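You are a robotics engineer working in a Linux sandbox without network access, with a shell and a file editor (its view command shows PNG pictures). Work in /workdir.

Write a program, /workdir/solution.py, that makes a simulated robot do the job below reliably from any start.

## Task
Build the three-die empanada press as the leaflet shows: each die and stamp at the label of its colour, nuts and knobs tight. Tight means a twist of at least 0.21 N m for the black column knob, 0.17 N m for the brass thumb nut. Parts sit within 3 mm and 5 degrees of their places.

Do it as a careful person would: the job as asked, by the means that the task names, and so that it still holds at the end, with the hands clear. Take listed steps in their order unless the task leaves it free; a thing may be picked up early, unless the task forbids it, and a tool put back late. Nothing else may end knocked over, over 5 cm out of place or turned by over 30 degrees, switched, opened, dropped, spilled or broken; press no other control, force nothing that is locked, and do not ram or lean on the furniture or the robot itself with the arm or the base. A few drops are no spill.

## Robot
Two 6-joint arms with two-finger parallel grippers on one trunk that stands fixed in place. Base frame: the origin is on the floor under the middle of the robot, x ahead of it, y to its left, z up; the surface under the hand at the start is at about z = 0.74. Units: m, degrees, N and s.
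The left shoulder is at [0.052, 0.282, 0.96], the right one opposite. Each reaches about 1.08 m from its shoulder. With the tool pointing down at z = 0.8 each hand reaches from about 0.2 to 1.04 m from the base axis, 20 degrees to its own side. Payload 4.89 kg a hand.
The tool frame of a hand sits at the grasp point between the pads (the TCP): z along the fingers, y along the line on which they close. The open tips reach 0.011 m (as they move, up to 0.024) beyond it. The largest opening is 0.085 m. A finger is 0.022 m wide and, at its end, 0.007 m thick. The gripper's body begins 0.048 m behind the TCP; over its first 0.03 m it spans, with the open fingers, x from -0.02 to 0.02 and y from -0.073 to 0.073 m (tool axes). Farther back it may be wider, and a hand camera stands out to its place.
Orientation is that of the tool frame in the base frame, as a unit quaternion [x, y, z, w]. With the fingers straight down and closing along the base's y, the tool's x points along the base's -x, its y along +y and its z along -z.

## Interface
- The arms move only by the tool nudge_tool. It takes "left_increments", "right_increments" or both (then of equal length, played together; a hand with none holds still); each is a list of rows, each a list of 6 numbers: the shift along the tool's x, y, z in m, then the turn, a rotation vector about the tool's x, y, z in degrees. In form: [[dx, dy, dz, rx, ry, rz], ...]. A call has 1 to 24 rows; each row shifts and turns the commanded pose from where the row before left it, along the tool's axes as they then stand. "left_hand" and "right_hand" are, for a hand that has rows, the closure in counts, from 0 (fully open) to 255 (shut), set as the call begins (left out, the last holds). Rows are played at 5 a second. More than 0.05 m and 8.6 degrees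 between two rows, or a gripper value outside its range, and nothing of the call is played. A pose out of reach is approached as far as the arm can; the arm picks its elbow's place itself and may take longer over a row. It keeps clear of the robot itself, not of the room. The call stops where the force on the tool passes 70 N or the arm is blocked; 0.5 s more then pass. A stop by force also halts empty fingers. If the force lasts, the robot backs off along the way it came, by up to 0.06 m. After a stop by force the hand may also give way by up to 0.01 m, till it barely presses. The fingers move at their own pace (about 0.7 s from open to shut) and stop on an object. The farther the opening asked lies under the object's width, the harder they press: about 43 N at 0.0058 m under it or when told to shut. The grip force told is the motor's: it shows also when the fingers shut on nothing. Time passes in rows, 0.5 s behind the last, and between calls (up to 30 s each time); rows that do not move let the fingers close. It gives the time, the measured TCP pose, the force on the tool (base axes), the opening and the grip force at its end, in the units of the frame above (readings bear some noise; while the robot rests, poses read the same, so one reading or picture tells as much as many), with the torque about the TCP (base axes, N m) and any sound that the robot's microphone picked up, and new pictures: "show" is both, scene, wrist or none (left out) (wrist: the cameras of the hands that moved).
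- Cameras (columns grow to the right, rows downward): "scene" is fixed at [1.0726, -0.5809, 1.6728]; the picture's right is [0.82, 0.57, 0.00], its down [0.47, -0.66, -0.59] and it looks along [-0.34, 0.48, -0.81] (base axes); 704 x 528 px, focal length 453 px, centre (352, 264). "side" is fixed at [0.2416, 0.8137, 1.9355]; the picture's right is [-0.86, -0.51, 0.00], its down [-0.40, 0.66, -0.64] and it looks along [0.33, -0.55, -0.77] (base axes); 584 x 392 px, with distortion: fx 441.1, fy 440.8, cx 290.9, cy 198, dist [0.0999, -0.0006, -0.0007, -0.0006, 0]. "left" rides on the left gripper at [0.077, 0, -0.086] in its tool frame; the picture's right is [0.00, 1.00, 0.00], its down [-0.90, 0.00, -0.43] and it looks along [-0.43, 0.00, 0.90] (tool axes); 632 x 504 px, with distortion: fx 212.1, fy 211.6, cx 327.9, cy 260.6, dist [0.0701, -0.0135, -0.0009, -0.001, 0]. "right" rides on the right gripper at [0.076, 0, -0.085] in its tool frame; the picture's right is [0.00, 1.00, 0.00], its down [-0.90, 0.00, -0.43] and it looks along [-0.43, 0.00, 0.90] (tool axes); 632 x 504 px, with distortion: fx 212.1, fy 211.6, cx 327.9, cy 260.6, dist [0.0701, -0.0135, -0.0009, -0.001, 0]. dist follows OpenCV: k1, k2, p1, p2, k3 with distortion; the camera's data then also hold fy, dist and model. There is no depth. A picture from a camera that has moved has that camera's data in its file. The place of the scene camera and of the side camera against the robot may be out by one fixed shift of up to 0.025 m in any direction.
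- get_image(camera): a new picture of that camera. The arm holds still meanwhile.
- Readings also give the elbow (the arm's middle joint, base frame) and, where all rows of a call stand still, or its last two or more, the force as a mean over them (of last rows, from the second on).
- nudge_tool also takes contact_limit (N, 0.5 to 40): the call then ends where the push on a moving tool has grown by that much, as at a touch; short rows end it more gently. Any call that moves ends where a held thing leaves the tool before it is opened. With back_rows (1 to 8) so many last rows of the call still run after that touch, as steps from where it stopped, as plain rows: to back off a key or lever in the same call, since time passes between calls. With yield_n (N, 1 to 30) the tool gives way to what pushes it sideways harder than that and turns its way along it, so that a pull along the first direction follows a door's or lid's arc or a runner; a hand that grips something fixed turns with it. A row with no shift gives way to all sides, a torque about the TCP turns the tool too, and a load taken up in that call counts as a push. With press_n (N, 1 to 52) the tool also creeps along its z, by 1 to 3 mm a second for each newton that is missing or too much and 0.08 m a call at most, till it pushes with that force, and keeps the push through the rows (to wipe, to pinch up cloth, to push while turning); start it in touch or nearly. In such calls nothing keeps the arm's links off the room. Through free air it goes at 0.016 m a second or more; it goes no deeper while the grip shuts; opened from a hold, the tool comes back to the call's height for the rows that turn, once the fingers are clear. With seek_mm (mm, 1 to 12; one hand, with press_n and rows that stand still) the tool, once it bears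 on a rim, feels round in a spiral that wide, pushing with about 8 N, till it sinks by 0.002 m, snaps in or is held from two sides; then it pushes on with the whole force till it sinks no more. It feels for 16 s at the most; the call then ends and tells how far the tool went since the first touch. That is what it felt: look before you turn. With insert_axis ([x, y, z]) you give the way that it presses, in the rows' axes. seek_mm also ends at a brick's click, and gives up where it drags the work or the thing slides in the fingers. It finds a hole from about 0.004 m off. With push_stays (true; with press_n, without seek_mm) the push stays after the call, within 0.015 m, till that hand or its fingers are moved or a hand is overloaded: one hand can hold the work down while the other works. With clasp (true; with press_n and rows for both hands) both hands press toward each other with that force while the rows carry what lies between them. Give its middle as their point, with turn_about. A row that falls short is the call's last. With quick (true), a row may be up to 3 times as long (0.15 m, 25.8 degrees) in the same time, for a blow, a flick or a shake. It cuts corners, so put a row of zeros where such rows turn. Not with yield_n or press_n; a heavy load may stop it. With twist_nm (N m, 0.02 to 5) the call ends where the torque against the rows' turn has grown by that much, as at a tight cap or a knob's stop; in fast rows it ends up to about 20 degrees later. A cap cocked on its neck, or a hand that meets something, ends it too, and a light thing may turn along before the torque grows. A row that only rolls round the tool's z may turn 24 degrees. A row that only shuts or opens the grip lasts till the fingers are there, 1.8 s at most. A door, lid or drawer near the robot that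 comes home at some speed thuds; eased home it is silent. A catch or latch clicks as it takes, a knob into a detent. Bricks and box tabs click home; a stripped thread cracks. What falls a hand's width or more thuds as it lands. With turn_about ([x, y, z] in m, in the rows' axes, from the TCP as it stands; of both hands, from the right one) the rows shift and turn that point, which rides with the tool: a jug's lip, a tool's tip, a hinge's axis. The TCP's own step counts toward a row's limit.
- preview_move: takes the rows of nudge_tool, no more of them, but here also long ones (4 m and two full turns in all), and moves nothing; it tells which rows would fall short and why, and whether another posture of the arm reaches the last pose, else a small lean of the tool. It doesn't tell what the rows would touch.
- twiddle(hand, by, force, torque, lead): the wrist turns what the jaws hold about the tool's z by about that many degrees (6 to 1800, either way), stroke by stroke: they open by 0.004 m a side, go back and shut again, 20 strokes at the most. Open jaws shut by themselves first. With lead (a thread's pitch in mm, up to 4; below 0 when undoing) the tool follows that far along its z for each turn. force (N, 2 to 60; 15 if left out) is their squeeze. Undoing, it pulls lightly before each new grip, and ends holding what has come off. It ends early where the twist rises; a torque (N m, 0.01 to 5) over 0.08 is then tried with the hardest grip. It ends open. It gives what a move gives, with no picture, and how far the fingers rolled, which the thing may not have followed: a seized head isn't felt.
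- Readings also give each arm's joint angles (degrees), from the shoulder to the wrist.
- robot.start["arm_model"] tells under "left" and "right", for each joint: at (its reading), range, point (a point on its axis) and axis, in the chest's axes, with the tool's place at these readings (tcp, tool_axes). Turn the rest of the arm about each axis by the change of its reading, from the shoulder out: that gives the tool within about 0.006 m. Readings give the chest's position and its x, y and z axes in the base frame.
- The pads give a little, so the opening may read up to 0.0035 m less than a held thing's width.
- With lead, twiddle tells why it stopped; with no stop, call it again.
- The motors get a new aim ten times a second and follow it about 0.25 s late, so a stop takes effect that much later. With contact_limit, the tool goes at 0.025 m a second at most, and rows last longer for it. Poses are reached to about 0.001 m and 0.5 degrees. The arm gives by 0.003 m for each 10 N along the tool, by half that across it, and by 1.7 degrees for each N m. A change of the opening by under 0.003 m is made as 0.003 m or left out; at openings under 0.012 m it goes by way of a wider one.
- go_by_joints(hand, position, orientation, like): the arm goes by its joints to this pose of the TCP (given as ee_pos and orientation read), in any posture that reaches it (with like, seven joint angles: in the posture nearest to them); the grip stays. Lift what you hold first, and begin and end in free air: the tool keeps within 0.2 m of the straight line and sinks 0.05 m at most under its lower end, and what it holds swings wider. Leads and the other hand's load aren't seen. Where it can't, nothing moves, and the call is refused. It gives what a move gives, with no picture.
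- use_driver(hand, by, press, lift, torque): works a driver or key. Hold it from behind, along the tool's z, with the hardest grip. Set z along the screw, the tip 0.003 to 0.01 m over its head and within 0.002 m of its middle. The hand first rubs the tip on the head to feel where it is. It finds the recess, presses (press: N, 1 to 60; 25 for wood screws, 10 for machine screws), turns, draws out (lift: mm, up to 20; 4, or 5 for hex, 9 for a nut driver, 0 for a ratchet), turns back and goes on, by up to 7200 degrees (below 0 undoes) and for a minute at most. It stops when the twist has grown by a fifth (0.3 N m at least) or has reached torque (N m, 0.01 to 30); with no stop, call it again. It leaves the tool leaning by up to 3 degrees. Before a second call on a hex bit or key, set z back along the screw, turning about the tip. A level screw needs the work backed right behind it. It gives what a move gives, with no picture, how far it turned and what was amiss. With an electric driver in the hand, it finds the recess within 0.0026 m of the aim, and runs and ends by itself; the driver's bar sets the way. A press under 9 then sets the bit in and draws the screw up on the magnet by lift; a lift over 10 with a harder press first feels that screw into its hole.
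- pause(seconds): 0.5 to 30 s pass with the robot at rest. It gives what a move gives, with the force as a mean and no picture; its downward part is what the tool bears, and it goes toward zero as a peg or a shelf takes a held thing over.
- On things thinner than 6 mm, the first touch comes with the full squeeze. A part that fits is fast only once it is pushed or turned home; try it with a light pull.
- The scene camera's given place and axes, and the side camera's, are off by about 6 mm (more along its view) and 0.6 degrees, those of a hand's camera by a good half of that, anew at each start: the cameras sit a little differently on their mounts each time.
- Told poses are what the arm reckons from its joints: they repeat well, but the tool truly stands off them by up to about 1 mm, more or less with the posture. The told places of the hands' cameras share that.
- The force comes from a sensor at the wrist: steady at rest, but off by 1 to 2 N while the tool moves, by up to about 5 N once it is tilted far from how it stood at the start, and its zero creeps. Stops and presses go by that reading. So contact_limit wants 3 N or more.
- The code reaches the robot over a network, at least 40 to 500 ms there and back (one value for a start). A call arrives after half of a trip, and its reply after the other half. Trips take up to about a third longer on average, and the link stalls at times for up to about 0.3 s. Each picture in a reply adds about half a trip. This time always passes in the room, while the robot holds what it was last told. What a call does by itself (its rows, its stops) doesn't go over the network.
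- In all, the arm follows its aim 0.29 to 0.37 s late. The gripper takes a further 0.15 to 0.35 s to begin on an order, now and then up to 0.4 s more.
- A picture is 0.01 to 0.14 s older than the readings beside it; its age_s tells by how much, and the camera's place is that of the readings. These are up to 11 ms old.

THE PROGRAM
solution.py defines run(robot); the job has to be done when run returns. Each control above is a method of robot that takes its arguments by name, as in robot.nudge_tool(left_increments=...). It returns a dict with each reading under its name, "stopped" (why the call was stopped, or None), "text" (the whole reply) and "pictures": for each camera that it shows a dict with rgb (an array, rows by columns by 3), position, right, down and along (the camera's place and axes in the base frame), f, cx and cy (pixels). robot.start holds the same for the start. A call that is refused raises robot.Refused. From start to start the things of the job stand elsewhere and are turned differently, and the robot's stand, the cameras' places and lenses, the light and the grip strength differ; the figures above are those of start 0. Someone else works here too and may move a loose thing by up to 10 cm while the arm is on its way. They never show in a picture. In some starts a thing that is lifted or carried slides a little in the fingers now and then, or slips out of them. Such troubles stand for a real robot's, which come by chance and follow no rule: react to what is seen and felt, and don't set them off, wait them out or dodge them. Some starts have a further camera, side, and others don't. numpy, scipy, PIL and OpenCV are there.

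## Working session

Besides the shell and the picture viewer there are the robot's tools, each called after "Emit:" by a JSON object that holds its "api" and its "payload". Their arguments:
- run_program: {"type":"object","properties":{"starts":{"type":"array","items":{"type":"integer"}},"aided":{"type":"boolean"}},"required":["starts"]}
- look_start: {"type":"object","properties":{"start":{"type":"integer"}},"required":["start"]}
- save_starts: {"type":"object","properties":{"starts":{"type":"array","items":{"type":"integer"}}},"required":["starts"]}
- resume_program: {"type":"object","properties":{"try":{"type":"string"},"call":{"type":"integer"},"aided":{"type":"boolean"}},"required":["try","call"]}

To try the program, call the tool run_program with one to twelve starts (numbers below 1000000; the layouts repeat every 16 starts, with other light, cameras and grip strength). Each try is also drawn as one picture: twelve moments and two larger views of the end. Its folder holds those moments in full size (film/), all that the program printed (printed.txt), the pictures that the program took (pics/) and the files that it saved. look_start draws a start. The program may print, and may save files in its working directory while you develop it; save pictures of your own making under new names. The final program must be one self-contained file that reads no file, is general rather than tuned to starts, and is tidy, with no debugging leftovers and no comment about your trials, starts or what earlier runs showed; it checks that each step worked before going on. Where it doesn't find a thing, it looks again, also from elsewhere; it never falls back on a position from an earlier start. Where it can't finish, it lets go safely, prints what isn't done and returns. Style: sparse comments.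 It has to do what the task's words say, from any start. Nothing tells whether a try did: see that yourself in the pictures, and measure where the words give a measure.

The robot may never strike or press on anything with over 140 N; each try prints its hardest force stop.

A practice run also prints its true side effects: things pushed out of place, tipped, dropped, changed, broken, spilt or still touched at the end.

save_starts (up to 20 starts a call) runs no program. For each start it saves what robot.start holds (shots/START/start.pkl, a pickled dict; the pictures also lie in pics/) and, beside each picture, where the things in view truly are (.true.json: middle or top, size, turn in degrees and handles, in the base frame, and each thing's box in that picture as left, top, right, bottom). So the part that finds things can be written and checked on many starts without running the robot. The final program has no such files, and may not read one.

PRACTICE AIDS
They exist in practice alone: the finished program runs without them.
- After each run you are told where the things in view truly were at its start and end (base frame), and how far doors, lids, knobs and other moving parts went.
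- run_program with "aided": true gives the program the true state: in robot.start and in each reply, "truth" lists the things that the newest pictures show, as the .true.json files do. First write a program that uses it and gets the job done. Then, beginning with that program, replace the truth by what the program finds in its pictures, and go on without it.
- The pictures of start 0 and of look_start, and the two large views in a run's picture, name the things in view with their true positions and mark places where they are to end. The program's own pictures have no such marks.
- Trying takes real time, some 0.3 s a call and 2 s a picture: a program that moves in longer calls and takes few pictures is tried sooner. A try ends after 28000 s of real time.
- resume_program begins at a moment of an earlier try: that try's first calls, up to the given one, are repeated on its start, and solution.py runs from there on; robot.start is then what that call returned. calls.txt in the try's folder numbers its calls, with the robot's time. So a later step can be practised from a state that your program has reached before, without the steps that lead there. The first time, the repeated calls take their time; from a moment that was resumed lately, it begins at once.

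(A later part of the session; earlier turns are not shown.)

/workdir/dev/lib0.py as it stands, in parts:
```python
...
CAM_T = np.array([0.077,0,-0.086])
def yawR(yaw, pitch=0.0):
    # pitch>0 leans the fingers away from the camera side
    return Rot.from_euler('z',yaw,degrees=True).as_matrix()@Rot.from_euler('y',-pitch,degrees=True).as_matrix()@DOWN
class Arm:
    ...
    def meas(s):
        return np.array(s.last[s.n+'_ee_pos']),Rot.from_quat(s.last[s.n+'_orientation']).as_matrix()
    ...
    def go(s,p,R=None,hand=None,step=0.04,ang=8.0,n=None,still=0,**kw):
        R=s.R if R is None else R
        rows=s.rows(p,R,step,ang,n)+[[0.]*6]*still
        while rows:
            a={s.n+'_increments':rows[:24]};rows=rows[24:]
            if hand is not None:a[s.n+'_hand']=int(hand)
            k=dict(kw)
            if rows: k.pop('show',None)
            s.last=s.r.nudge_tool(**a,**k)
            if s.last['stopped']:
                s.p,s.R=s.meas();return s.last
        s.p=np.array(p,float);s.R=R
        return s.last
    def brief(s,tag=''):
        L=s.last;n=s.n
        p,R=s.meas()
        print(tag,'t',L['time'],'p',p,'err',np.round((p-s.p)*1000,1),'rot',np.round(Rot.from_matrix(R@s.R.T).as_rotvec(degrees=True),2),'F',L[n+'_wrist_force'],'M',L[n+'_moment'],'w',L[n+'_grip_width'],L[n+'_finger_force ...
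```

```bash
cd /workdir/runs/003_start0; python3 -c "
from PIL import Image
W=Image.new('RGB',(1896,1512))
for k,n in enumerate(['002','007','017','009']):
  W.paste(Image.open(f'pics/{n}_left.png').resize((948,756),Image.LANCZOS).rotate(180),((k%2)*948,(k//2)*756))
W.save('/workdir/pics/a.png')"
```

```text
(no output)
```

View /workdir/pics/a.png

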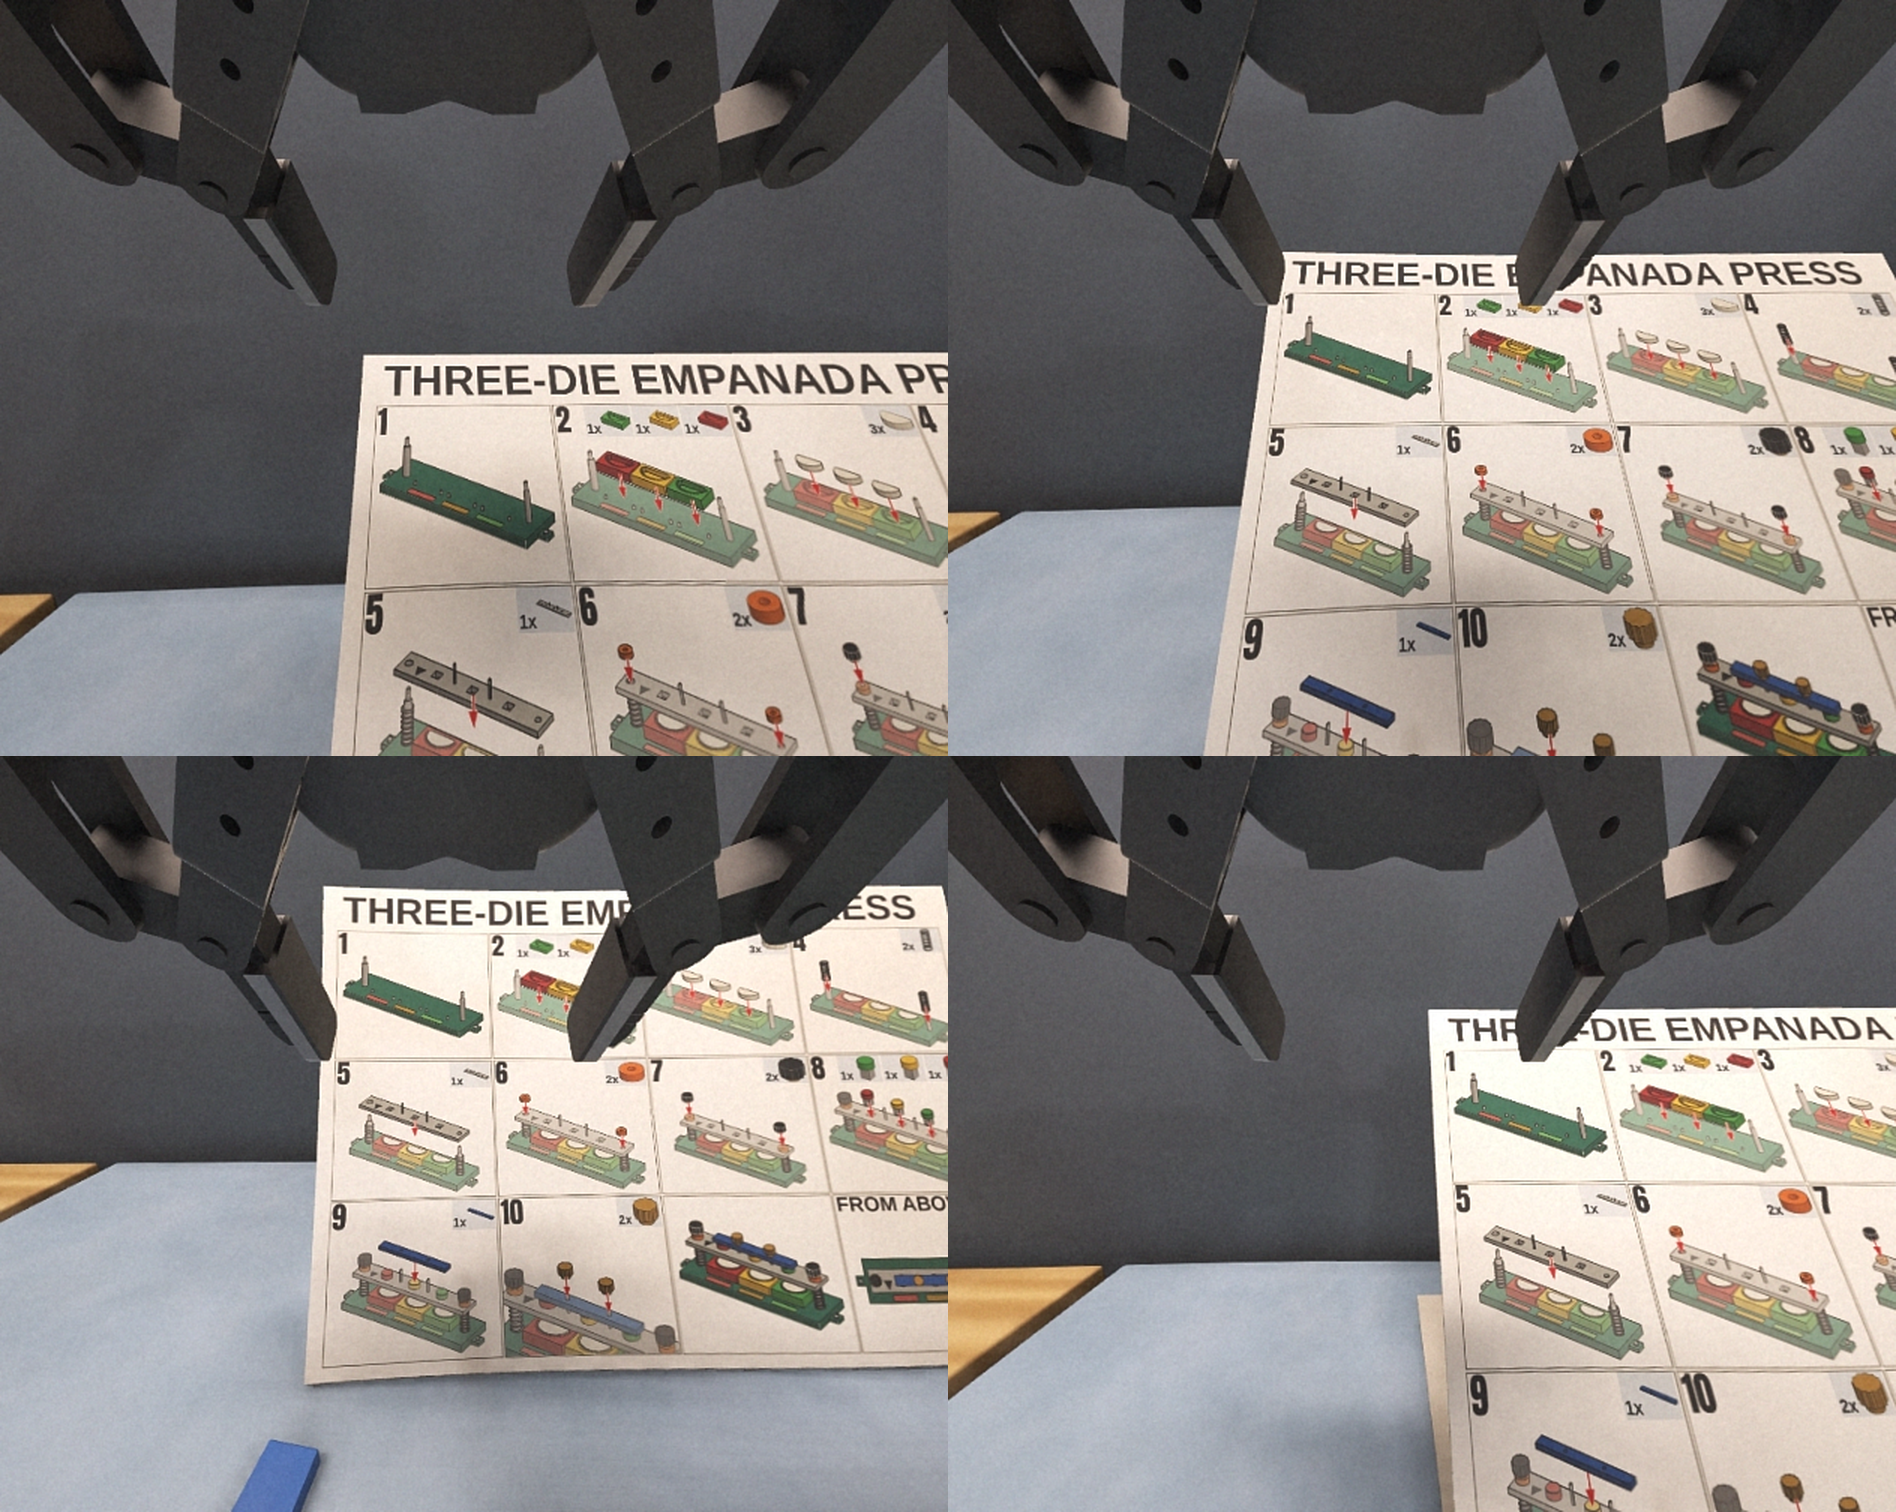

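```bash
cd /workdir; python3 - <<'E'
s=open('dev/lib0.py').read()
s=s.replace("""        s.p=np.array(p,float);s.R=R
        return s.last""","""        s.p=np.array(p,float);s.R=R
        mp,mR=s.meas()
        if np.linalg.norm(mp-s.p)>0.006:
            print('SHORT',mp,s.p,[l for l in s.last['text'].split('\\n') if not l.startswith(('left_','right_','chest','time'))]);s.p,s.R=mp,mR
        return s.last""")
open('dev/lib0.py','w').write(s)
E
cat dev/lib0.py > solution.py; cat >> solution.py <<'E'
def run(robot):
    L=Arm(robot,'left');Rr=Arm(robot,'right')
    Rr.go([0.55,-0.55,1.1])
    up=np.array([0.143,0,0.26]);up/=np.linalg.norm(up);nrm=np.array([-up[2],0,up[0]])
    names=set()
    def shot(A,tgt,R,d,lk=-0.02):
        look=R@np.array([lk,0,1.0]);look/=np.linalg.norm(look)
        cam=np.array(tgt)-look*d
        tcp=cam-R@CAM_T
        o=A.go(tcp,R,show='wrist',still=2);A.brief()
        for t in o.get('truth',[]):
            if t['name'] not in names: names.add(t['name']);print(t)
    for h,ys in ((0.215,(0.15,0.045)),(0.13,(-0.06,0.045,0.25)),(0.055,(0.15,0.045,-0.06))):
        for y in ys:
            tgt=np.array([1.047,y,0.74])+up*h
            if h>0.1: shot(L,tgt,yawR(0,80),0.10,0.3)
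            else: shot(L,tgt,yawR(0,60),0.125,0.3)
    L.go([0.95,0.03,1.0],yawR(0))
    for y in (-0.1,-0.03,0.035,0.1,0.17):
        shot(L,[0.922,y,0.755],yawR(0,0),0.21)
    for y in (0.17,0.035,-0.1):
        shot(L,[0.922,y,0.78],yawR(0,45),0.19)
    L.go([0.8,0.03,1.0],yawR(0))
    for y in (-0.08,0.043,0.16):
        shot(L,[0.733,y,0.755],yawR(0,0),0.17)
    for p in ([0.819,0.201,0.75],[0.641,0.282,0.75],[0.69,0.385,0.746],[0.791,0.45,0.77],[0.908,0.304,0.745]):
        shot(L,p,yawR(0,0),0.17)
    L.go([0.6,0.5,1.05],yawR(0))
    for p in ([0.661,-0.132,0.757],[0.678,-0.203,0.757],[0.65,-0.412,0.744],[0.873,-0.345,0.751],[0.79,-0.17,0.751]):
        shot(Rr,p,yawR(0,0),0.155)
        shot(Rr,p,yawR(0,50),0.14,0.2)
E
```

```text
(no output)
```

Emit:
{"api": "run_program", "payload": {"starts": [0], "aided": true}}

```text
start 0: the program ran to its end; ended at 91 s after 38 calls; force stops 0; side effects: none; picture: runs/004_start0/film.png
truly, at the start (base frame, m): red empanada die middle [0.641, 0.282, 0.75], turned 66.0 degrees; ejector pad middle [0.69, 0.385, 0.746], turned -113.0 degrees; red flavour stamp middle [0.678, -0.203, 0.757], turned -96.0 degrees; yellow empanada die middle [0.819, 0.201, 0.75], turned -90.0 degrees; ejector pad middle [0.664, 0.489, 0.746], turned -178.0 degrees; yellow flavour stamp middle [0.661, -0.132, 0.757], turned -109.0 degrees; green empanada die middle [0.866, 0.427, 0.75], turned -62.0 degrees; ejector pad middle [0.829, 0.059, 0.746], turned -105.0 degrees; green flavour stamp middle [0.684, -0.329, 0.757], turned -7.0 degrees; crimping platen middle [0.733, 0.043, 0.763], turned -92.0 degrees; blue clamp bar middle [0.908, 0.304, 0.745], turned -9.0 degrees; return spring middle [0.791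, 0.45, 0.767], turned 59.0 degrees; stop collar middle [0.879, -0.502, 0.744], turned 31.0 degrees; return spring middle [0.648, 0.539, 0.767], turned -130.0 degrees; stop collar middle [0.65, -0.412, 0.744], turned -113.0 degrees; black column knob middle [0.873, -0.345, 0.751], turned 14.0 degrees
truly, at the end (base frame, m): red empanada die middle [0.641, 0.282, 0.75], turned 66.0 degrees; ejector pad middle [0.69, 0.385, 0.746], turned -113.0 degrees; red flavour stamp middle [0.678, -0.203, 0.757], turned -96.0 degrees; yellow empanada die middle [0.819, 0.201, 0.75], turned -90.0 degrees; ejector pad middle [0.664, 0.489, 0.746], turned -178.0 degrees; yellow flavour stamp middle [0.661, -0.132, 0.757], turned -109.0 degrees; green empanada die middle [0.866, 0.427, 0.75], turned -62.0 degrees; ejector pad middle [0.829, 0.059, 0.746], turned -105.0 degrees; green flavour stamp middle [0.684, -0.329, 0.757], turned -7.0 degrees; crimping platen middle [0.733, 0.043, 0.763], turned -92.0 degrees; blue clamp bar middle [0.908, 0.304, 0.745], turned -9.0 degrees; return spring middle [0.791, 0.45, 0.767], turned 59.0 degrees; stop collar middle [0.879, -0.502, 0.744], turned 31.0 degrees; return spring middle [0.648, 0.539, 0.767], turned -130.0 degrees; stop collar middle [0.65, -0.412, 0.744], turned -113.0 degrees; black column knob middle [0.873, -0.345, 0.751], turned 14.0 degrees
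 err [-1.  -0.3  0.7] rot [0.11 0.11 0.11] F [-0.3, -0.3, -0.6] M [0.06, -0.04, 0.0] w 0.0851 0.1 stop None
 t 45.6 p [0.8918 0.2008 0.8346] err [-0.8 -0.2  0.6] rot [0.23 0.11 0.11] F [-0.4, -0.3, -0.1] M [0.02, -0.06, 0.0] w 0.0851 0.1 stop None
 t 48.2 p [0.7136 0.2819 0.835 ] err [-1.  -0.1  1. ] rot [0.23 0.11 0.11] F [-0.3, -0.5, -0.7] M [0.07, -0.05, -0.02] w 0.0851 0.1 stop None
 t 50.5 p [0.7622 0.3849 0.8311] err [-1.4 -0.1  1.1] rot [0.11 0.11 0.11] F [-0.5, -0.3, -0.6] M [0.02, -0.09, -0.01] w 0.0851 0.1 stop None
 t 52.9 p [0.8631 0.4492 0.8549] err [-1.5 -0.8  0.9] rot [0.11 0.23 0.11] F [-0.4, -0.4, -0.7] M [0.04, -0.07, -0.01] w 0.0851 0.1 stop None
SHORT [0.9732 0.3104 0.8302] [0.98160068 0.304      0.82896601] ['left hand out of reach, approached as far as the arm can: row 5 (row 5: joint 3 at its end (1 is at the shoulder); short by 0.011 m and 0.0 degrees)', "left joints allow a turn about the tool's z of: [170.0, -170.0]"]
 t 55.1 p [0.9732 0.3104 0.8302] err [0. 0. 0.] rot [0. 0. 0.] F [-0.4, 0.1, -0.1] M [-0.03, -0.05, 0.01] w 0.0851 0.0 stop None
 t 63.1 p [ 0.7352 -0.1311  0.826 ] err [0.3 0.9 0. ] rot [ 0.    0.   -0.11] F [-0.5, -0.4, 0.0] M [0.06, -0.09, 0.0] w 0.0851 0.0 stop None
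 t 66.1 p [ 0.6891 -0.1312  0.87  ] err [0.2 0.8 0. ] rot [-0.05 -0.05  0.1 ] F [1.7, -0.4, 0.7] M [0.07, 0.25, 0.07] w 0.0851 0.0 stop None
 t 69.1 p [ 0.7526 -0.2017  0.8259] err [ 0.7  1.3 -0.1] rot [0.   0.11 0.  ] F [-0.9, 0.1, 1.0] M [-0.02, -0.13, 0.0] w 0.0851 0.0 stop None
 t 72.3 p [ 0.7064 -0.2017  0.8703] err [0.5 1.3 0.3] rot [ 0.06 -0.05  0.15] F [1.9, -0.7, 1.4] M [0.09, 0.35, 0.11] w 0.0851 0.2 stop None
 t 75.3 p [ 0.7239 -0.4109  0.8132] err [-0.   1.1  0.2] rot [ 0.11 -0.11  0.34] F [-0.3, 0.4, -0.1] M [-0.04, -0.05, 0.0] w 0.0851 0.1 stop None
 t 78.3 p [ 0.6785 -0.4108  0.8573] err [0.6 1.2 0.3] rot [-0.05  0.1   0.1 ] F [1.6, -0.1, 1.3] M [0.04, 0.3, 0.03] w 0.0851 0.2 stop None
 t 81.3 p [ 0.9467 -0.3435  0.8201] err [-0.2  1.5  0.1] rot [0.   0.   0.11] F [-0.6, 0.8, 0.3] M [-0.11, -0.1, 0.0] w 0.0851 0.0 stop None
 t 84.2 p [ 0.9011 -0.3431  0.8646] err [0.2 1.9 0.6] rot [-0.15 -0.05  0.06] F [2.2, -0.2, 1.1] M [0.06, 0.34, 0.06] w 0.0851 0.1 stop None
 t 87.2 p [ 0.8642 -0.1684  0.8204] err [0.3 1.6 0.4] rot [ 0.   -0.23  0.  ] F [-0.1, 0.0, 0.3] M [0.01, -0.01, 0.0] w 0.0851 0.0 stop None
 t 90.2 p [ 0.818  -0.1686  0.8649] err [0.1 1.4 0.9] rot [0.01 0.2  0.26] F [2.1, -1.5, 1.1] M [0.17, 0.34, 0.19] w 0.0851 0.0 stop None
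```

```bash
cd /workdir/runs/004_start0; cat printed.txt | cut -c1-230 | head -50; ls pics/*.png | tr '\n' ' '; cat > /workdir/dev/mont.py <<'E'
import sys
from PIL import Image, ImageDraw
def mont(files,out,crop=None,scale=2,cols=2,rot=False):
    ims=[]
    for f in files:
        im=Image.open(f).convert('RGB')
        if crop: im=im.crop(crop)
        im=im.resize((int(im.width*scale),int(im.height*scale)),Image.LANCZOS)
        if rot: im=im.rotate(180)
        ImageDraw.Draw(im).text((3,3),f.split('/')[-1],fill=(255,255,0))
        ims.append(im)
    w=max(i.width for i in ims);h=max(i.height for i in ims)
    W=Image.new('RGB',(w*cols,h*((len(ims)+cols-1)//cols)))
    for k,i in enumerate(ims): W.paste(i,((k%cols)*w,(k//cols)*h))
    W.save(out)
E
cd /workdir/dev; python3 -c "
from mont import *
import glob
f=sorted(glob.glob('/workdir/runs/004_start0/pics/*_left.png'))[1:9]
mont(f[:4],'/workdir/pics/a.png',(160,0,500,260),2.8,2,True)
mont(f[4:8],'/workdir/pics/b.png',(160,0,500,260),2.8,2,True)
"
```

```text
SHORT [1.1065 0.1609 1.0371] [1.15933918 0.15       1.0342136 ] ['left hand out of reach, approached as far as the arm can: row 12 (row 12: joint 3 at its end (1 is at the shoulder); short by 0.015 m and 2.0 degrees)', "left joint
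 t 6.0 p [1.1065 0.1609 1.0371] err [0. 0. 0.] rot [0. 0. 0.] F [0.0, 3.1, 0.5] M [-0.25, 0.03, -0.51] w 0.0851 0.0 stop None
{'name': 'red empanada die', 'centre': [0.641, 0.282, 0.75], 'size': [0.076, 0.048, 0.02], 'yaw': 66.0, 'tilt': 0, 'foot_top_z': [0.74, 0.76]}
{'name': 'ejector pad', 'centre': [0.69, 0.385, 0.746], 'size': [0.054, 0.027, 0.012], 'yaw': -113.0, 'tilt': 0, 'foot_top_z': [0.74, 0.752]}
{'name': 'red flavour stamp', 'centre': [0.678, -0.203, 0.757], 'size': [0.028, 0.028, 0.034], 'yaw': -96.0, 'tilt': 0, 'foot_top_z': [0.74, 0.774]}
{'name': 'yellow empanada die', 'centre': [0.819, 0.201, 0.75], 'size': [0.076, 0.048, 0.02], 'yaw': -90.0, 'tilt': 0, 'foot_top_z': [0.74, 0.76]}
{'name': 'yellow flavour stamp', 'centre': [0.661, -0.132, 0.757], 'size': [0.028, 0.028, 0.034], 'yaw': -109.0, 'tilt': 0, 'foot_top_z': [0.74, 0.774]}
{'name': 'green empanada die', 'centre': [0.866, 0.427, 0.75], 'size': [0.076, 0.048, 0.02], 'yaw': -62.0, 'tilt': 0, 'foot_top_z': [0.74, 0.76]}
{'name': 'green flavour stamp', 'centre': [0.684, -0.329, 0.757], 'size': [0.028, 0.028, 0.034], 'yaw': -7.0, 'tilt': 0, 'foot_top_z': [0.74, 0.774]}
{'name': 'crimping platen', 'centre': [0.733, 0.043, 0.763], 'size': [0.32, 0.054, 0.047], 'yaw': -92.0, 'tilt': 0, 'foot_top_z': [0.74, 0.787]}
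{'name': 'blue clamp bar', 'centre': [0.908, 0.304, 0.745], 'size': [0.196, 0.024, 0.01], 'yaw': -9.0, 'tilt': 0, 'foot_top_z': [0.74, 0.75]}
{'name': 'return spring', 'centre': [0.791, 0.45, 0.767], 'size': [0.023, 0.022, 0.055], 'yaw': 59.0, 'tilt': 0, 'foot_top_z': [0.74, 0.795]}
{'name': 'stop collar', 'centre': [0.879, -0.502, 0.744], 'size': [0.026, 0.026, 0.009], 'yaw': 31.0, 'tilt': 0, 'foot_top_z': [0.74, 0.749]}
{'name': 'black column knob', 'centre': [0.873, -0.345, 0.751], 'size': [0.032, 0.032, 0.022], 'yaw': 14.0, 'tilt': 0, 'foot_top_z': [0.74, 0.762]}
SHORT [1.1065 0.1596 1.0376] [1.15933918 0.045      1.0342136 ] ['left hand out of reach, approached as far as the arm can: row 1 (row 1: joint 3 at its end (1 is at the shoulder); short by 0.031 m and 2.0 degrees)', "left joints 
 t 7.3 p [1.1065 0.1596 1.0376] err [0. 0. 0.] rot [0. 0. 0.] F [0.1, 2.8, 0.4] M [-0.2, 0.04, -0.48] w 0.0851 0.1 stop None
SHORT [1.105  0.1549 1.0363] [ 1.11837608 -0.06        0.95973524] ['left hand out of reach, approached as far as the arm can: row 1 (row 1: joint 3 at its end (1 is at the shoulder); short by 0.034 m and 1.0 degrees)', "left join
 t 8.7 p [1.105  0.1549 1.0363] err [0. 0. 0.] rot [0. 0. 0.] F [0.0, 2.6, 0.5] M [-0.21, 0.03, -0.46] w 0.0851 0.0 stop None
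SHORT [1.1043 0.1524 1.0339] [1.11837608 0.045      0.95973524] ['left hand out of reach, approached as far as the arm can: row 1 (row 1: joint 3 at its end (1 is at the shoulder); short by 0.03 m and 2.0 degrees)', "left joints a
 t 10.1 p [1.1043 0.1524 1.0339] err [0. 0. 0.] rot [0. 0. 0.] F [0.0, 2.9, 0.9] M [-0.22, 0.07, -0.5] w 0.0851 0.0 stop None
 t 12.4 p [1.1193 0.2498 0.959 ] err [ 0.9 -0.2 -0.7] rot [ 0.   -0.02  0.  ] F [-0.1, 2.8, 0.7] M [-0.17, 0.04, -0.49] w 0.0851 0.0 stop None
 t 14.6 p [1.1006 0.15   0.9024] err [-0.2  0.  -0.4] rot [ 0.11  0.16 -0.2 ] F [0.1, 2.3, 0.6] M [-0.25, 0.06, -0.37] w 0.0851 0.0 stop None
SHORT [1.0995 0.1345 0.9027] [1.10075522 0.045      0.90284629] ['left hand out of reach, approached as far as the arm can: row 1 (row 1: joint 3 at its end (1 is at the shoulder); short by 0.019 m and 0.0 degrees)', "left joints 
 t 16.1 p [1.0995 0.1345 0.9027] err [0. 0. 0.] rot [0. 0. 0.] F [-0.3, 2.2, 0.5] M [-0.23, 0.02, -0.35] w 0.0851 0.0 stop None
SHORT [1.0987 0.1314 0.9024] [ 1.10075522 -0.06        0.90284629] ['left hand out of reach, approached as far as the arm can: row 1 (row 1: joint 3 at its end (1 is at the shoulder); short by 0.036 m and 0.0 degrees)', "left join
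 t 17.5 p [1.0987 0.1314 0.9024] err [0. 0. 0.] rot [0. 0. 0.] F [0.5, 2.8, 0.8] M [-0.28, 0.12, -0.44] w 0.0851 0.1 stop None
SHORT [1.0331 0.0875 0.9448] [0.95 0.03 1.  ] ['left hand out of reach, approached as far as the arm can: row 4 (row 4: joint 3 at its end (1 is at the shoulder); short by 0.013 m and 4.0 degrees)', "left joints allow a turn about
SHORT [1.0312 0.0854 0.9432] [ 0.99480084 -0.1         0.87895801] ['left hand out of reach, approached as far as the arm can: row 1 (row 1: joint 3 at its end (1 is at the shoulder); short by 0.031 m and 5.0 degrees)', "left join
 t 20.9 p [1.0312 0.0854 0.9432] err [0. 0. 0.] rot [0. 0. 0.] F [0.1, 1.7, 0.8] M [-0.25, 0.08, -0.17] w 0.0851 0.0 stop None
SHORT [1.0297 0.0841 0.9425] [ 0.99480084 -0.03        0.87895801] ['left hand out of reach, approached as far as the arm can: row 1 (row 1: joint 3 at its end (1 is at the shoulder); short by 0.025 m and 6.0 degrees)', "left join
 t 22.2 p [1.0297 0.0841 0.9425] err [0. 0. 0.] rot [0. 0. 0.] F [-0.2, 1.7, 0.4] M [-0.25, 0.02, -0.18] w 0.0851 0.1 stop None
SHORT [1.0278 0.0838 0.9406] [0.99480084 0.035      0.87895801] ['left hand out of reach, approached as far as the arm can: row 1 (row 1: joint 3 at its end (1 is at the shoulder); short by 0.015 m and 6.0 degrees)', "left joints 
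 t 23.6 p [1.0278 0.0838 0.9406] err [0. 0. 0.] rot [0. 0. 0.] F [0.2, 1.0, 0.4] M [-0.18, 0.08, -0.12] w 0.0851 0.0 stop None
SHORT [1.0249 0.085  0.9378] [0.99480084 0.1        0.87895801] ['left hand out of reach, approached as far as the arm can: row 1 (row 1: joint 3 at its end (1 is at the shoulder); short by 0.011 m and 6.0 degrees)', "left joints 
 t 25.0 p [1.0249 0.085  0.9378] err [0. 0. 0.] rot [0. 0. 0.] F [0.5, 1.0, 0.3] M [-0.17, 0.09, -0.12] w 0.0851 0.0 stop None
SHORT [1.021  0.0924 0.9321] [0.99480084 0.17       0.87895801] ['left hand out of reach, approached as far as the arm can: row 1 (row 1: joint 3 at its end (1 is at the shoulder); short by 0.017 m and 6.0 degrees)', "left joints 
 t 26.5 p [1.021  0.0924 0.9321] err [0. 0. 0.] rot [0. 0. 0.] F [-0.3, 1.2, 0.5] M [-0.2, 0.0, -0.12] w 0.0851 0.1 stop None
 t 29.1 p [0.8992 0.1698 0.9061] err [-1.  -0.2  0.8] rot [ 0.08 -0.03  0.41] F [0.2, 1.7, 0.7] M [-0.24, 0.09, -0.24] w 0.0851 0.0 stop None
 t 31.6 p [0.8999 0.0345 0.9056] err [-0.3 -0.5  0.3] rot [ 0.08 -0.03  0.41] F [0.1, 1.7, 0.7] M [-0.23, 0.07, -0.24] w 0.0851 0.0 stop None
 t 34.0 p [ 0.9    -0.1008  0.905 ] err [-0.2 -0.8 -0.3] rot [ 0.08 -0.03  0.41] F [-0.2, 1.7, 0.4] M [-0.25, 0.03, -0.23] w 0.0851 0.0 stop None
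 t 38.8 p [ 0.8065 -0.0808  0.8394] err [-0.1 -0.8  0.4] rot [0.23 0.11 0.11] F [0.0, 0.5, -0.2] M [-0.08, 0.01, 0.01] w 0.0851 0.0 stop None
 t 41.2 p [0.8061 0.0429 0.8398] err [-0.5 -0.1  0.8] rot [0.11 0.11 0.11] F [-0.3, -0.1, -0.6] M [0.01, -0.04, -0.02] w 0.0851 0.0 stop None
 t 43.4 p [0.8056 0.1597 0.8397] err [-1.  -0.3  0.7] rot [0.11 0.11 0.11] F [-0.3, -0.3, -0.6] M [0.06, -0.04, 0.0] w 0.0851 0.1 stop None
 t 45.6 p [0.8918 0.2008 0.8346] err [-0.8 -0.2  0.6] rot [0.23 0.11 0.11] F [-0.4, -0.3, -0.1] M [0.02, -0.06, 0.0] w 0.0851 0.1 stop None
 t 48.2 p [0.7136 0.2819 0.835 ] err [-1.  -0.1  1. ] rot [0.23 0.11 0.11] F [-0.3, -0.5, -0.7] M [0.07, -0.05, -0.02] w 0.0851 0.1 stop None
 t 50.5 p [0.7622 0.3849 0.8311] err [-1.4 -0.1  1.1] rot [0.11 0.11 0.11] F [-0.5, -0.3, -0.6] M [0.02, -0.09, -0.01] w 0.0851 0.1 stop None
 t 52.9 p [0.8631 0.4492 0.8549] err [-1.5 -0.8  0.9] rot [0.11 0.23 0.11] F [-0.4, -0.4, -0.7] M [0.04, -0.07, -0.01] w 0.0851 0.1 stop None
SHORT [0.9732 0.3104 0.8302] [0.98160068 0.304      0.82896601] ['left hand out of reach, approached as far as the arm can: row 5 (row 5: joint 3 at its end (1 is at the shoulder); short by 0.011 m and 0.0 degrees)', "left joints 
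 t 55.1 p [0.9732 0.3104 0.8302] err [0. 0. 0.] rot [0. 0. 0.] F [-0.4, 0.1, -0.1] M [-0.03, -0.05, 0.01] w 0.0851 0.0 stop None
 t 63.1 p [ 0.7352 -0.1311  0.826 ] err [0.3 0.9 0. ] rot [ 0.    0.   -0.11] F [-0.5, -0.4, 0.0] M [0.06, -0.09, 0.0] w 0.0851 0.0 stop None
pics/000_left.png pics/000_right.png pics/000_scene.png pics/000_side.png pics/002_left.png pics/004_left.png pics/005_left.png pics/006_left.png pics/007_left.png pics/009_left.png pics/010_left.png pics/011_left.png pics/014_left.png pics/015_left.png pics/016_left.png pics/018_left.png pics/019_left.png pics/020_left.png pics/022_left.png pics/023_left.png pics/026_left.png pics/027_left.png pics/028_left.png pics/030_left.png pics/031_left.png pics/032_left.png pics/034_left.png pics/035_left.png pics/038_right.png pics/039_right.png pics/041_right.png pics/042_right.png pics/044_right.png pics/045_right.png pics/047_right.png pics/048_right.png pics/050_right.png pics/051_right.png 
```

View /workdir/pics/a.png

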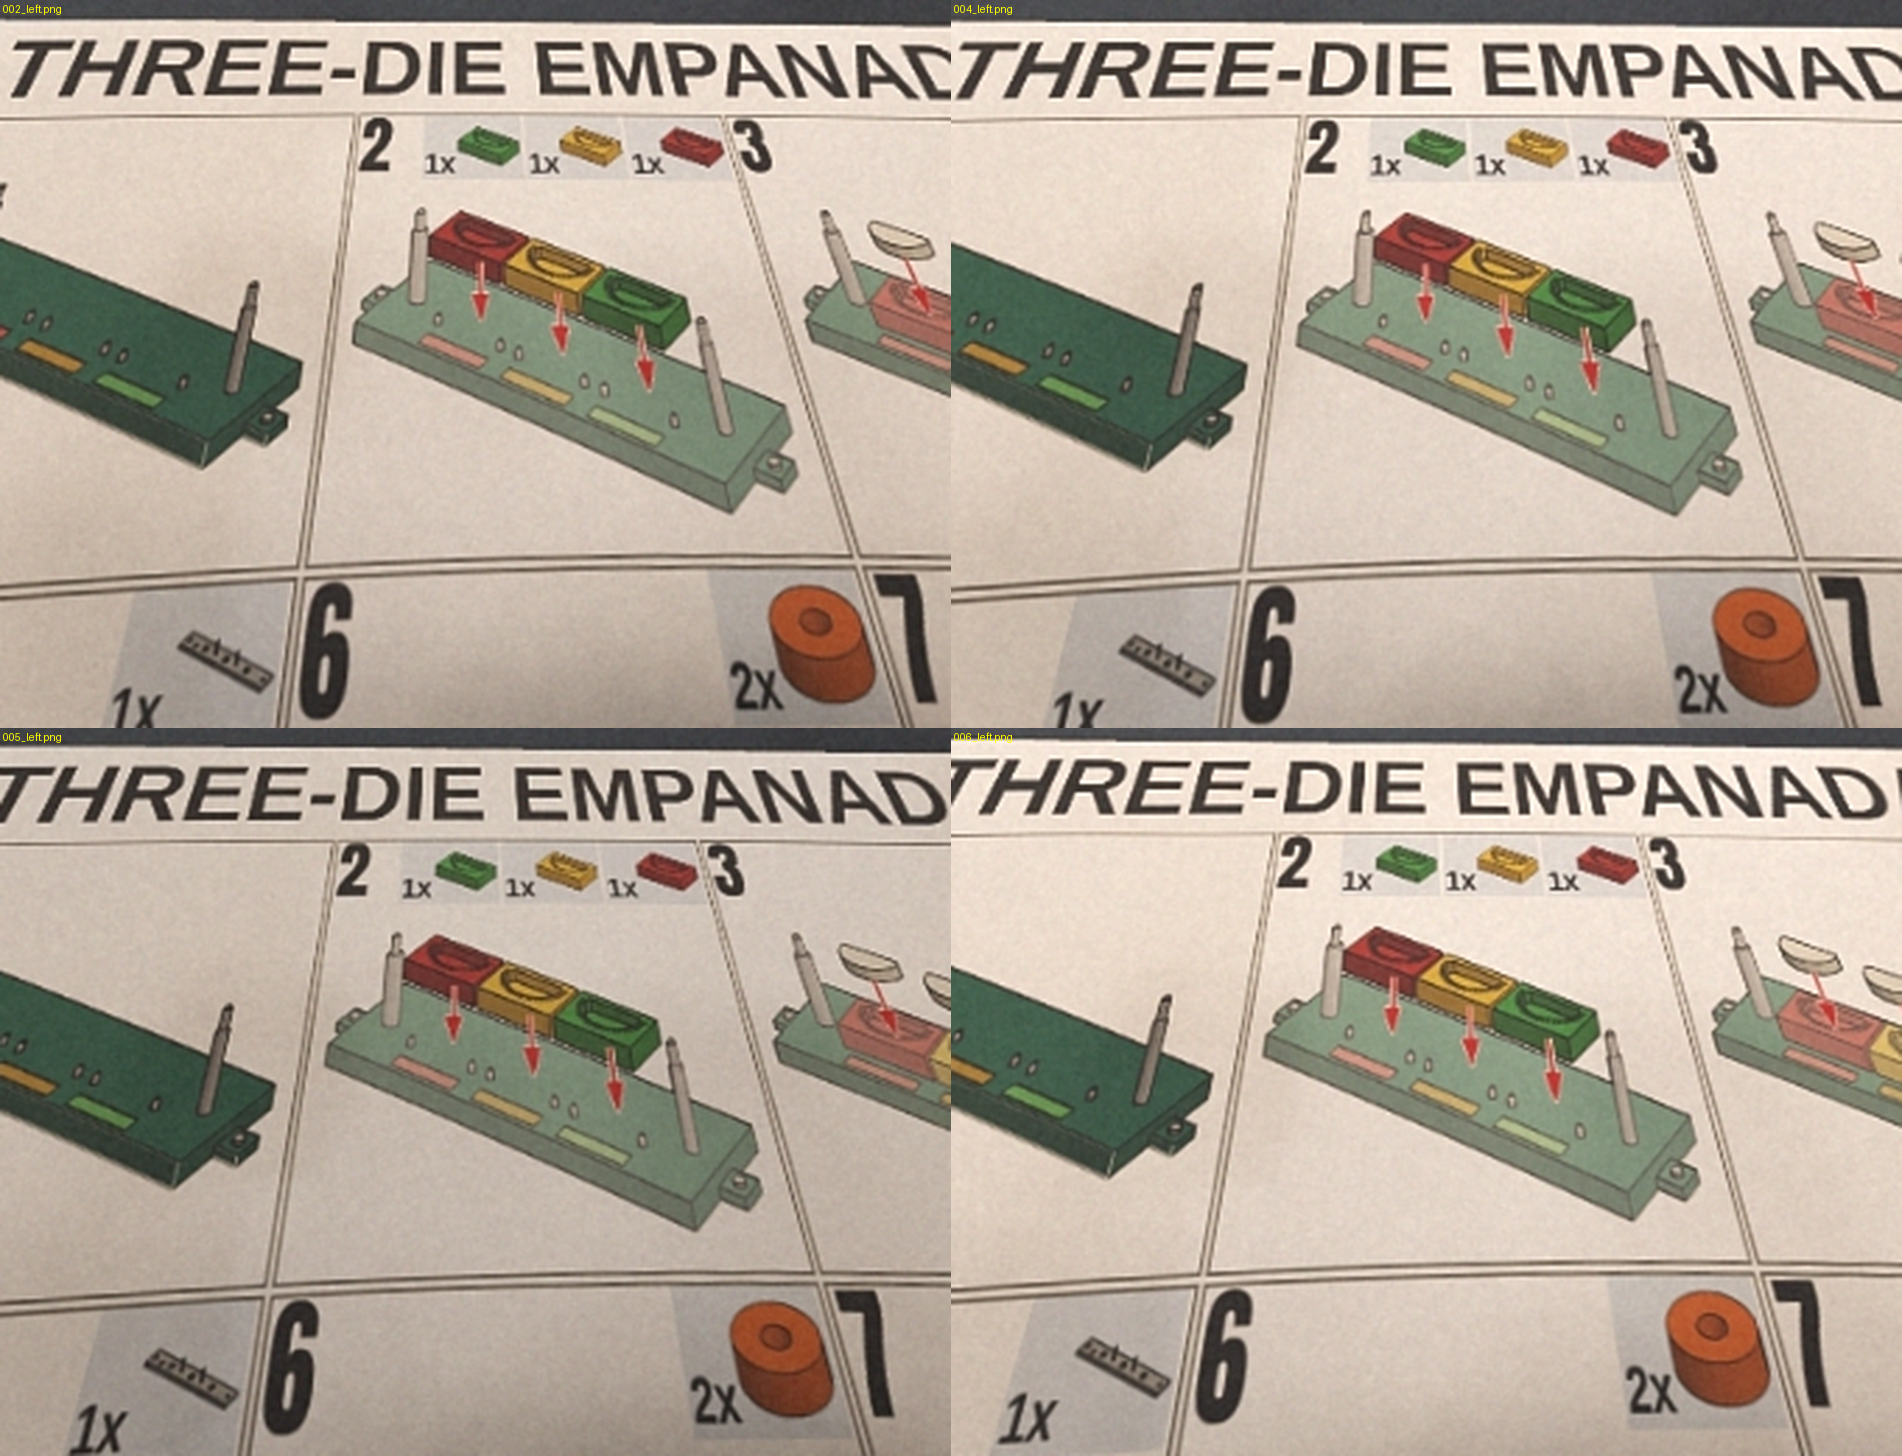

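View /workdir/pics/b.png

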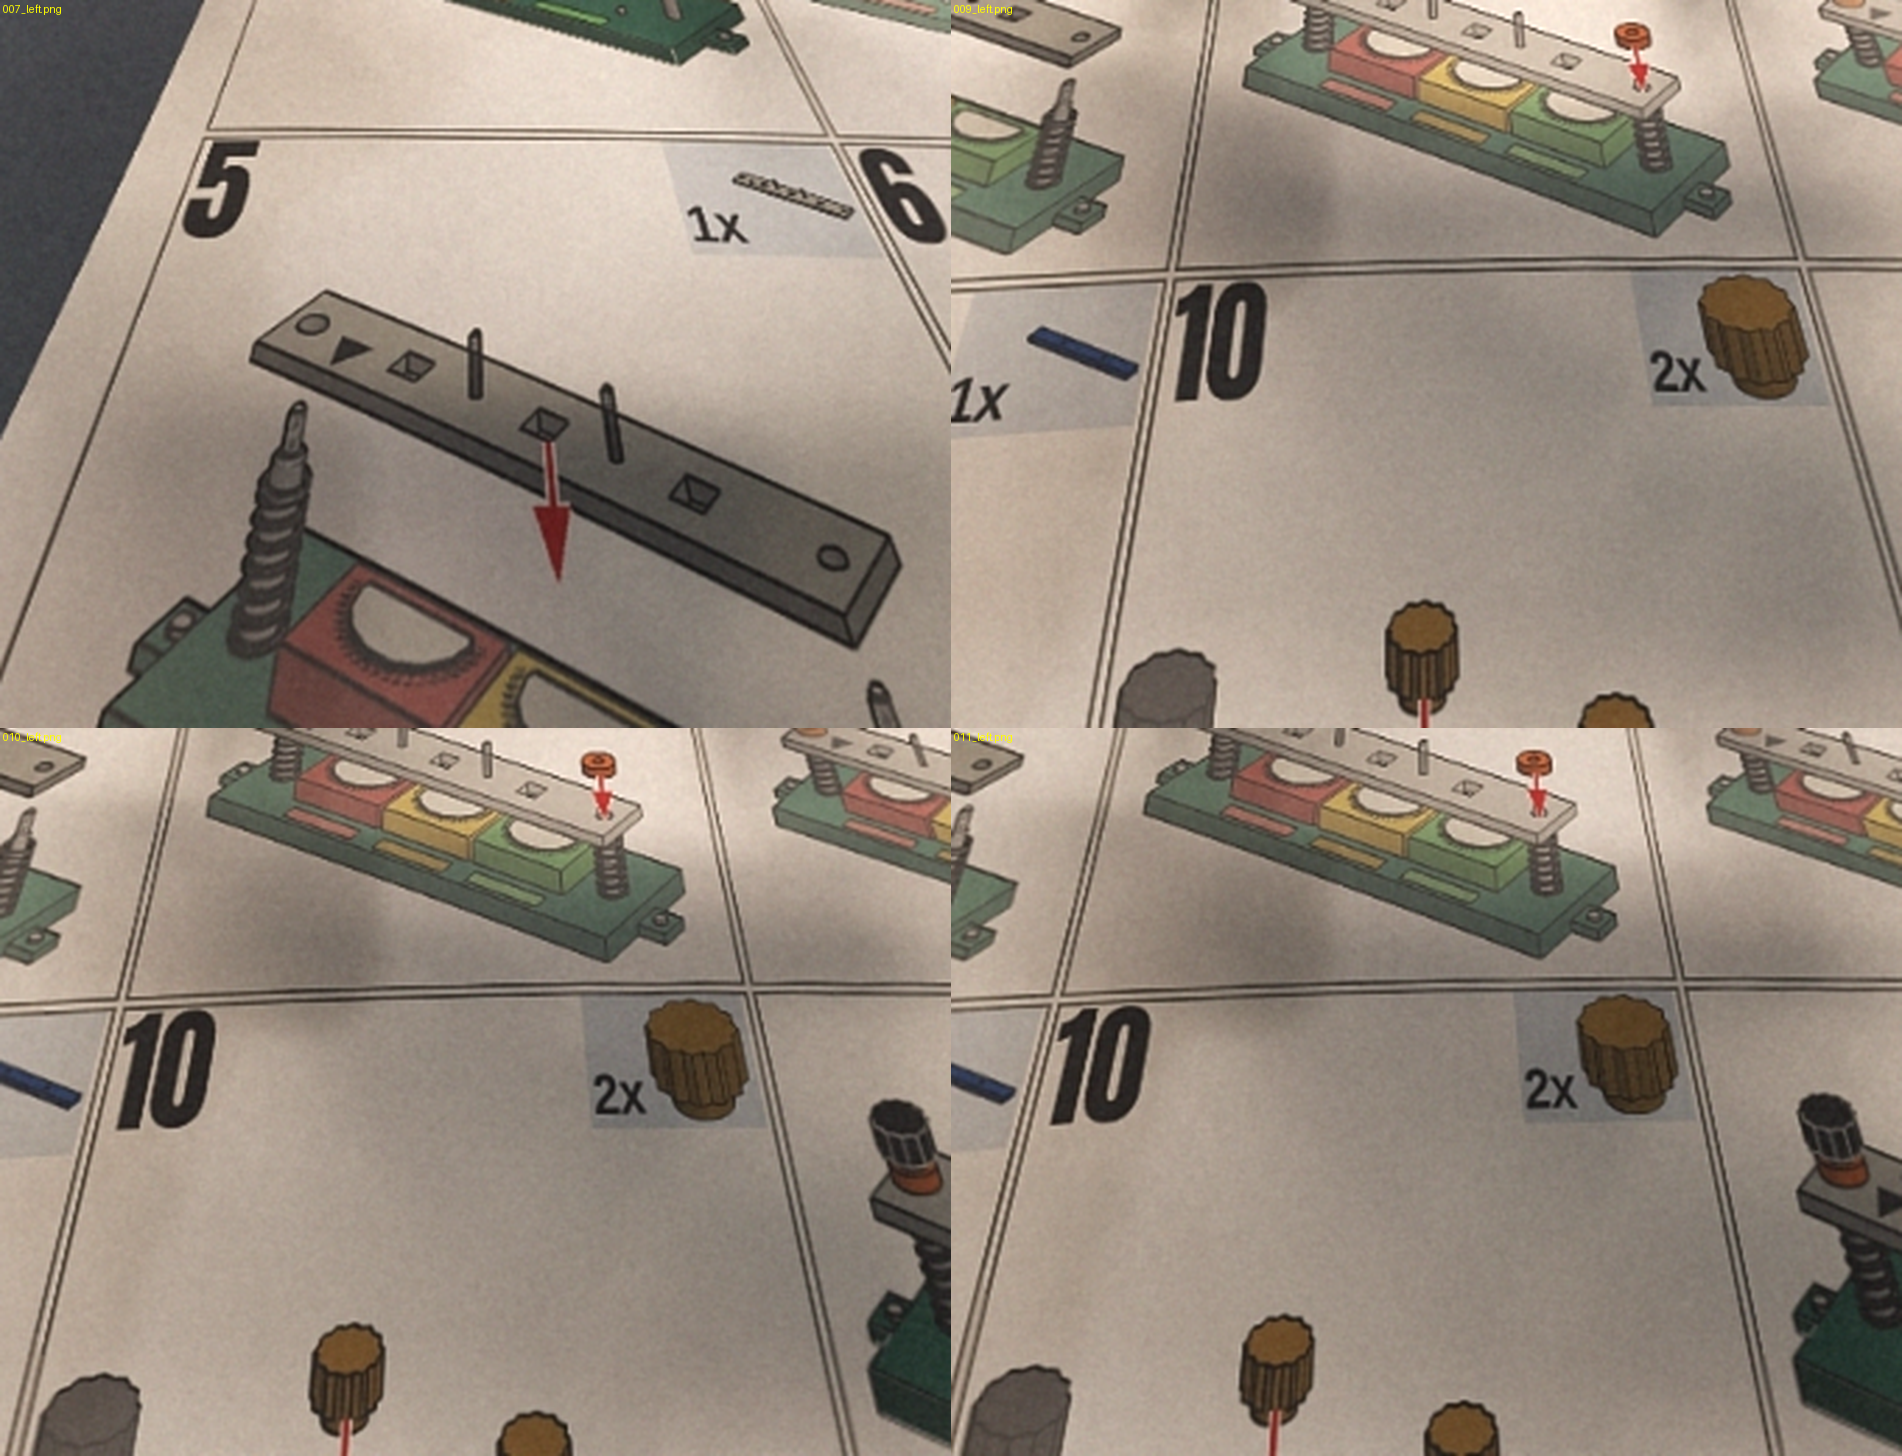

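```bash
cd /workdir/dev; python3 -c "
from mont import *
P='/workdir/runs/004_start0/pics/'
mont([P+f'{n:03d}_left.png' for n in (19,22,23,26)],'/workdir/pics/a.png',(80,0,580,340),1.9,2,True)
mont([P+f'{n:03d}_left.png' for n in (27,28,30,31,32,34)],'/workdir/pics/b.png',(200,60,460,260),2.5,3,True)
mont([P+f'{n:03d}_right.png' for n in (38,39,41,42,44,45,47,48,50,51)],'/workdir/pics/c.png',(260,70,400,210),3.4,4,True)
"
```

```text
(no output)
```

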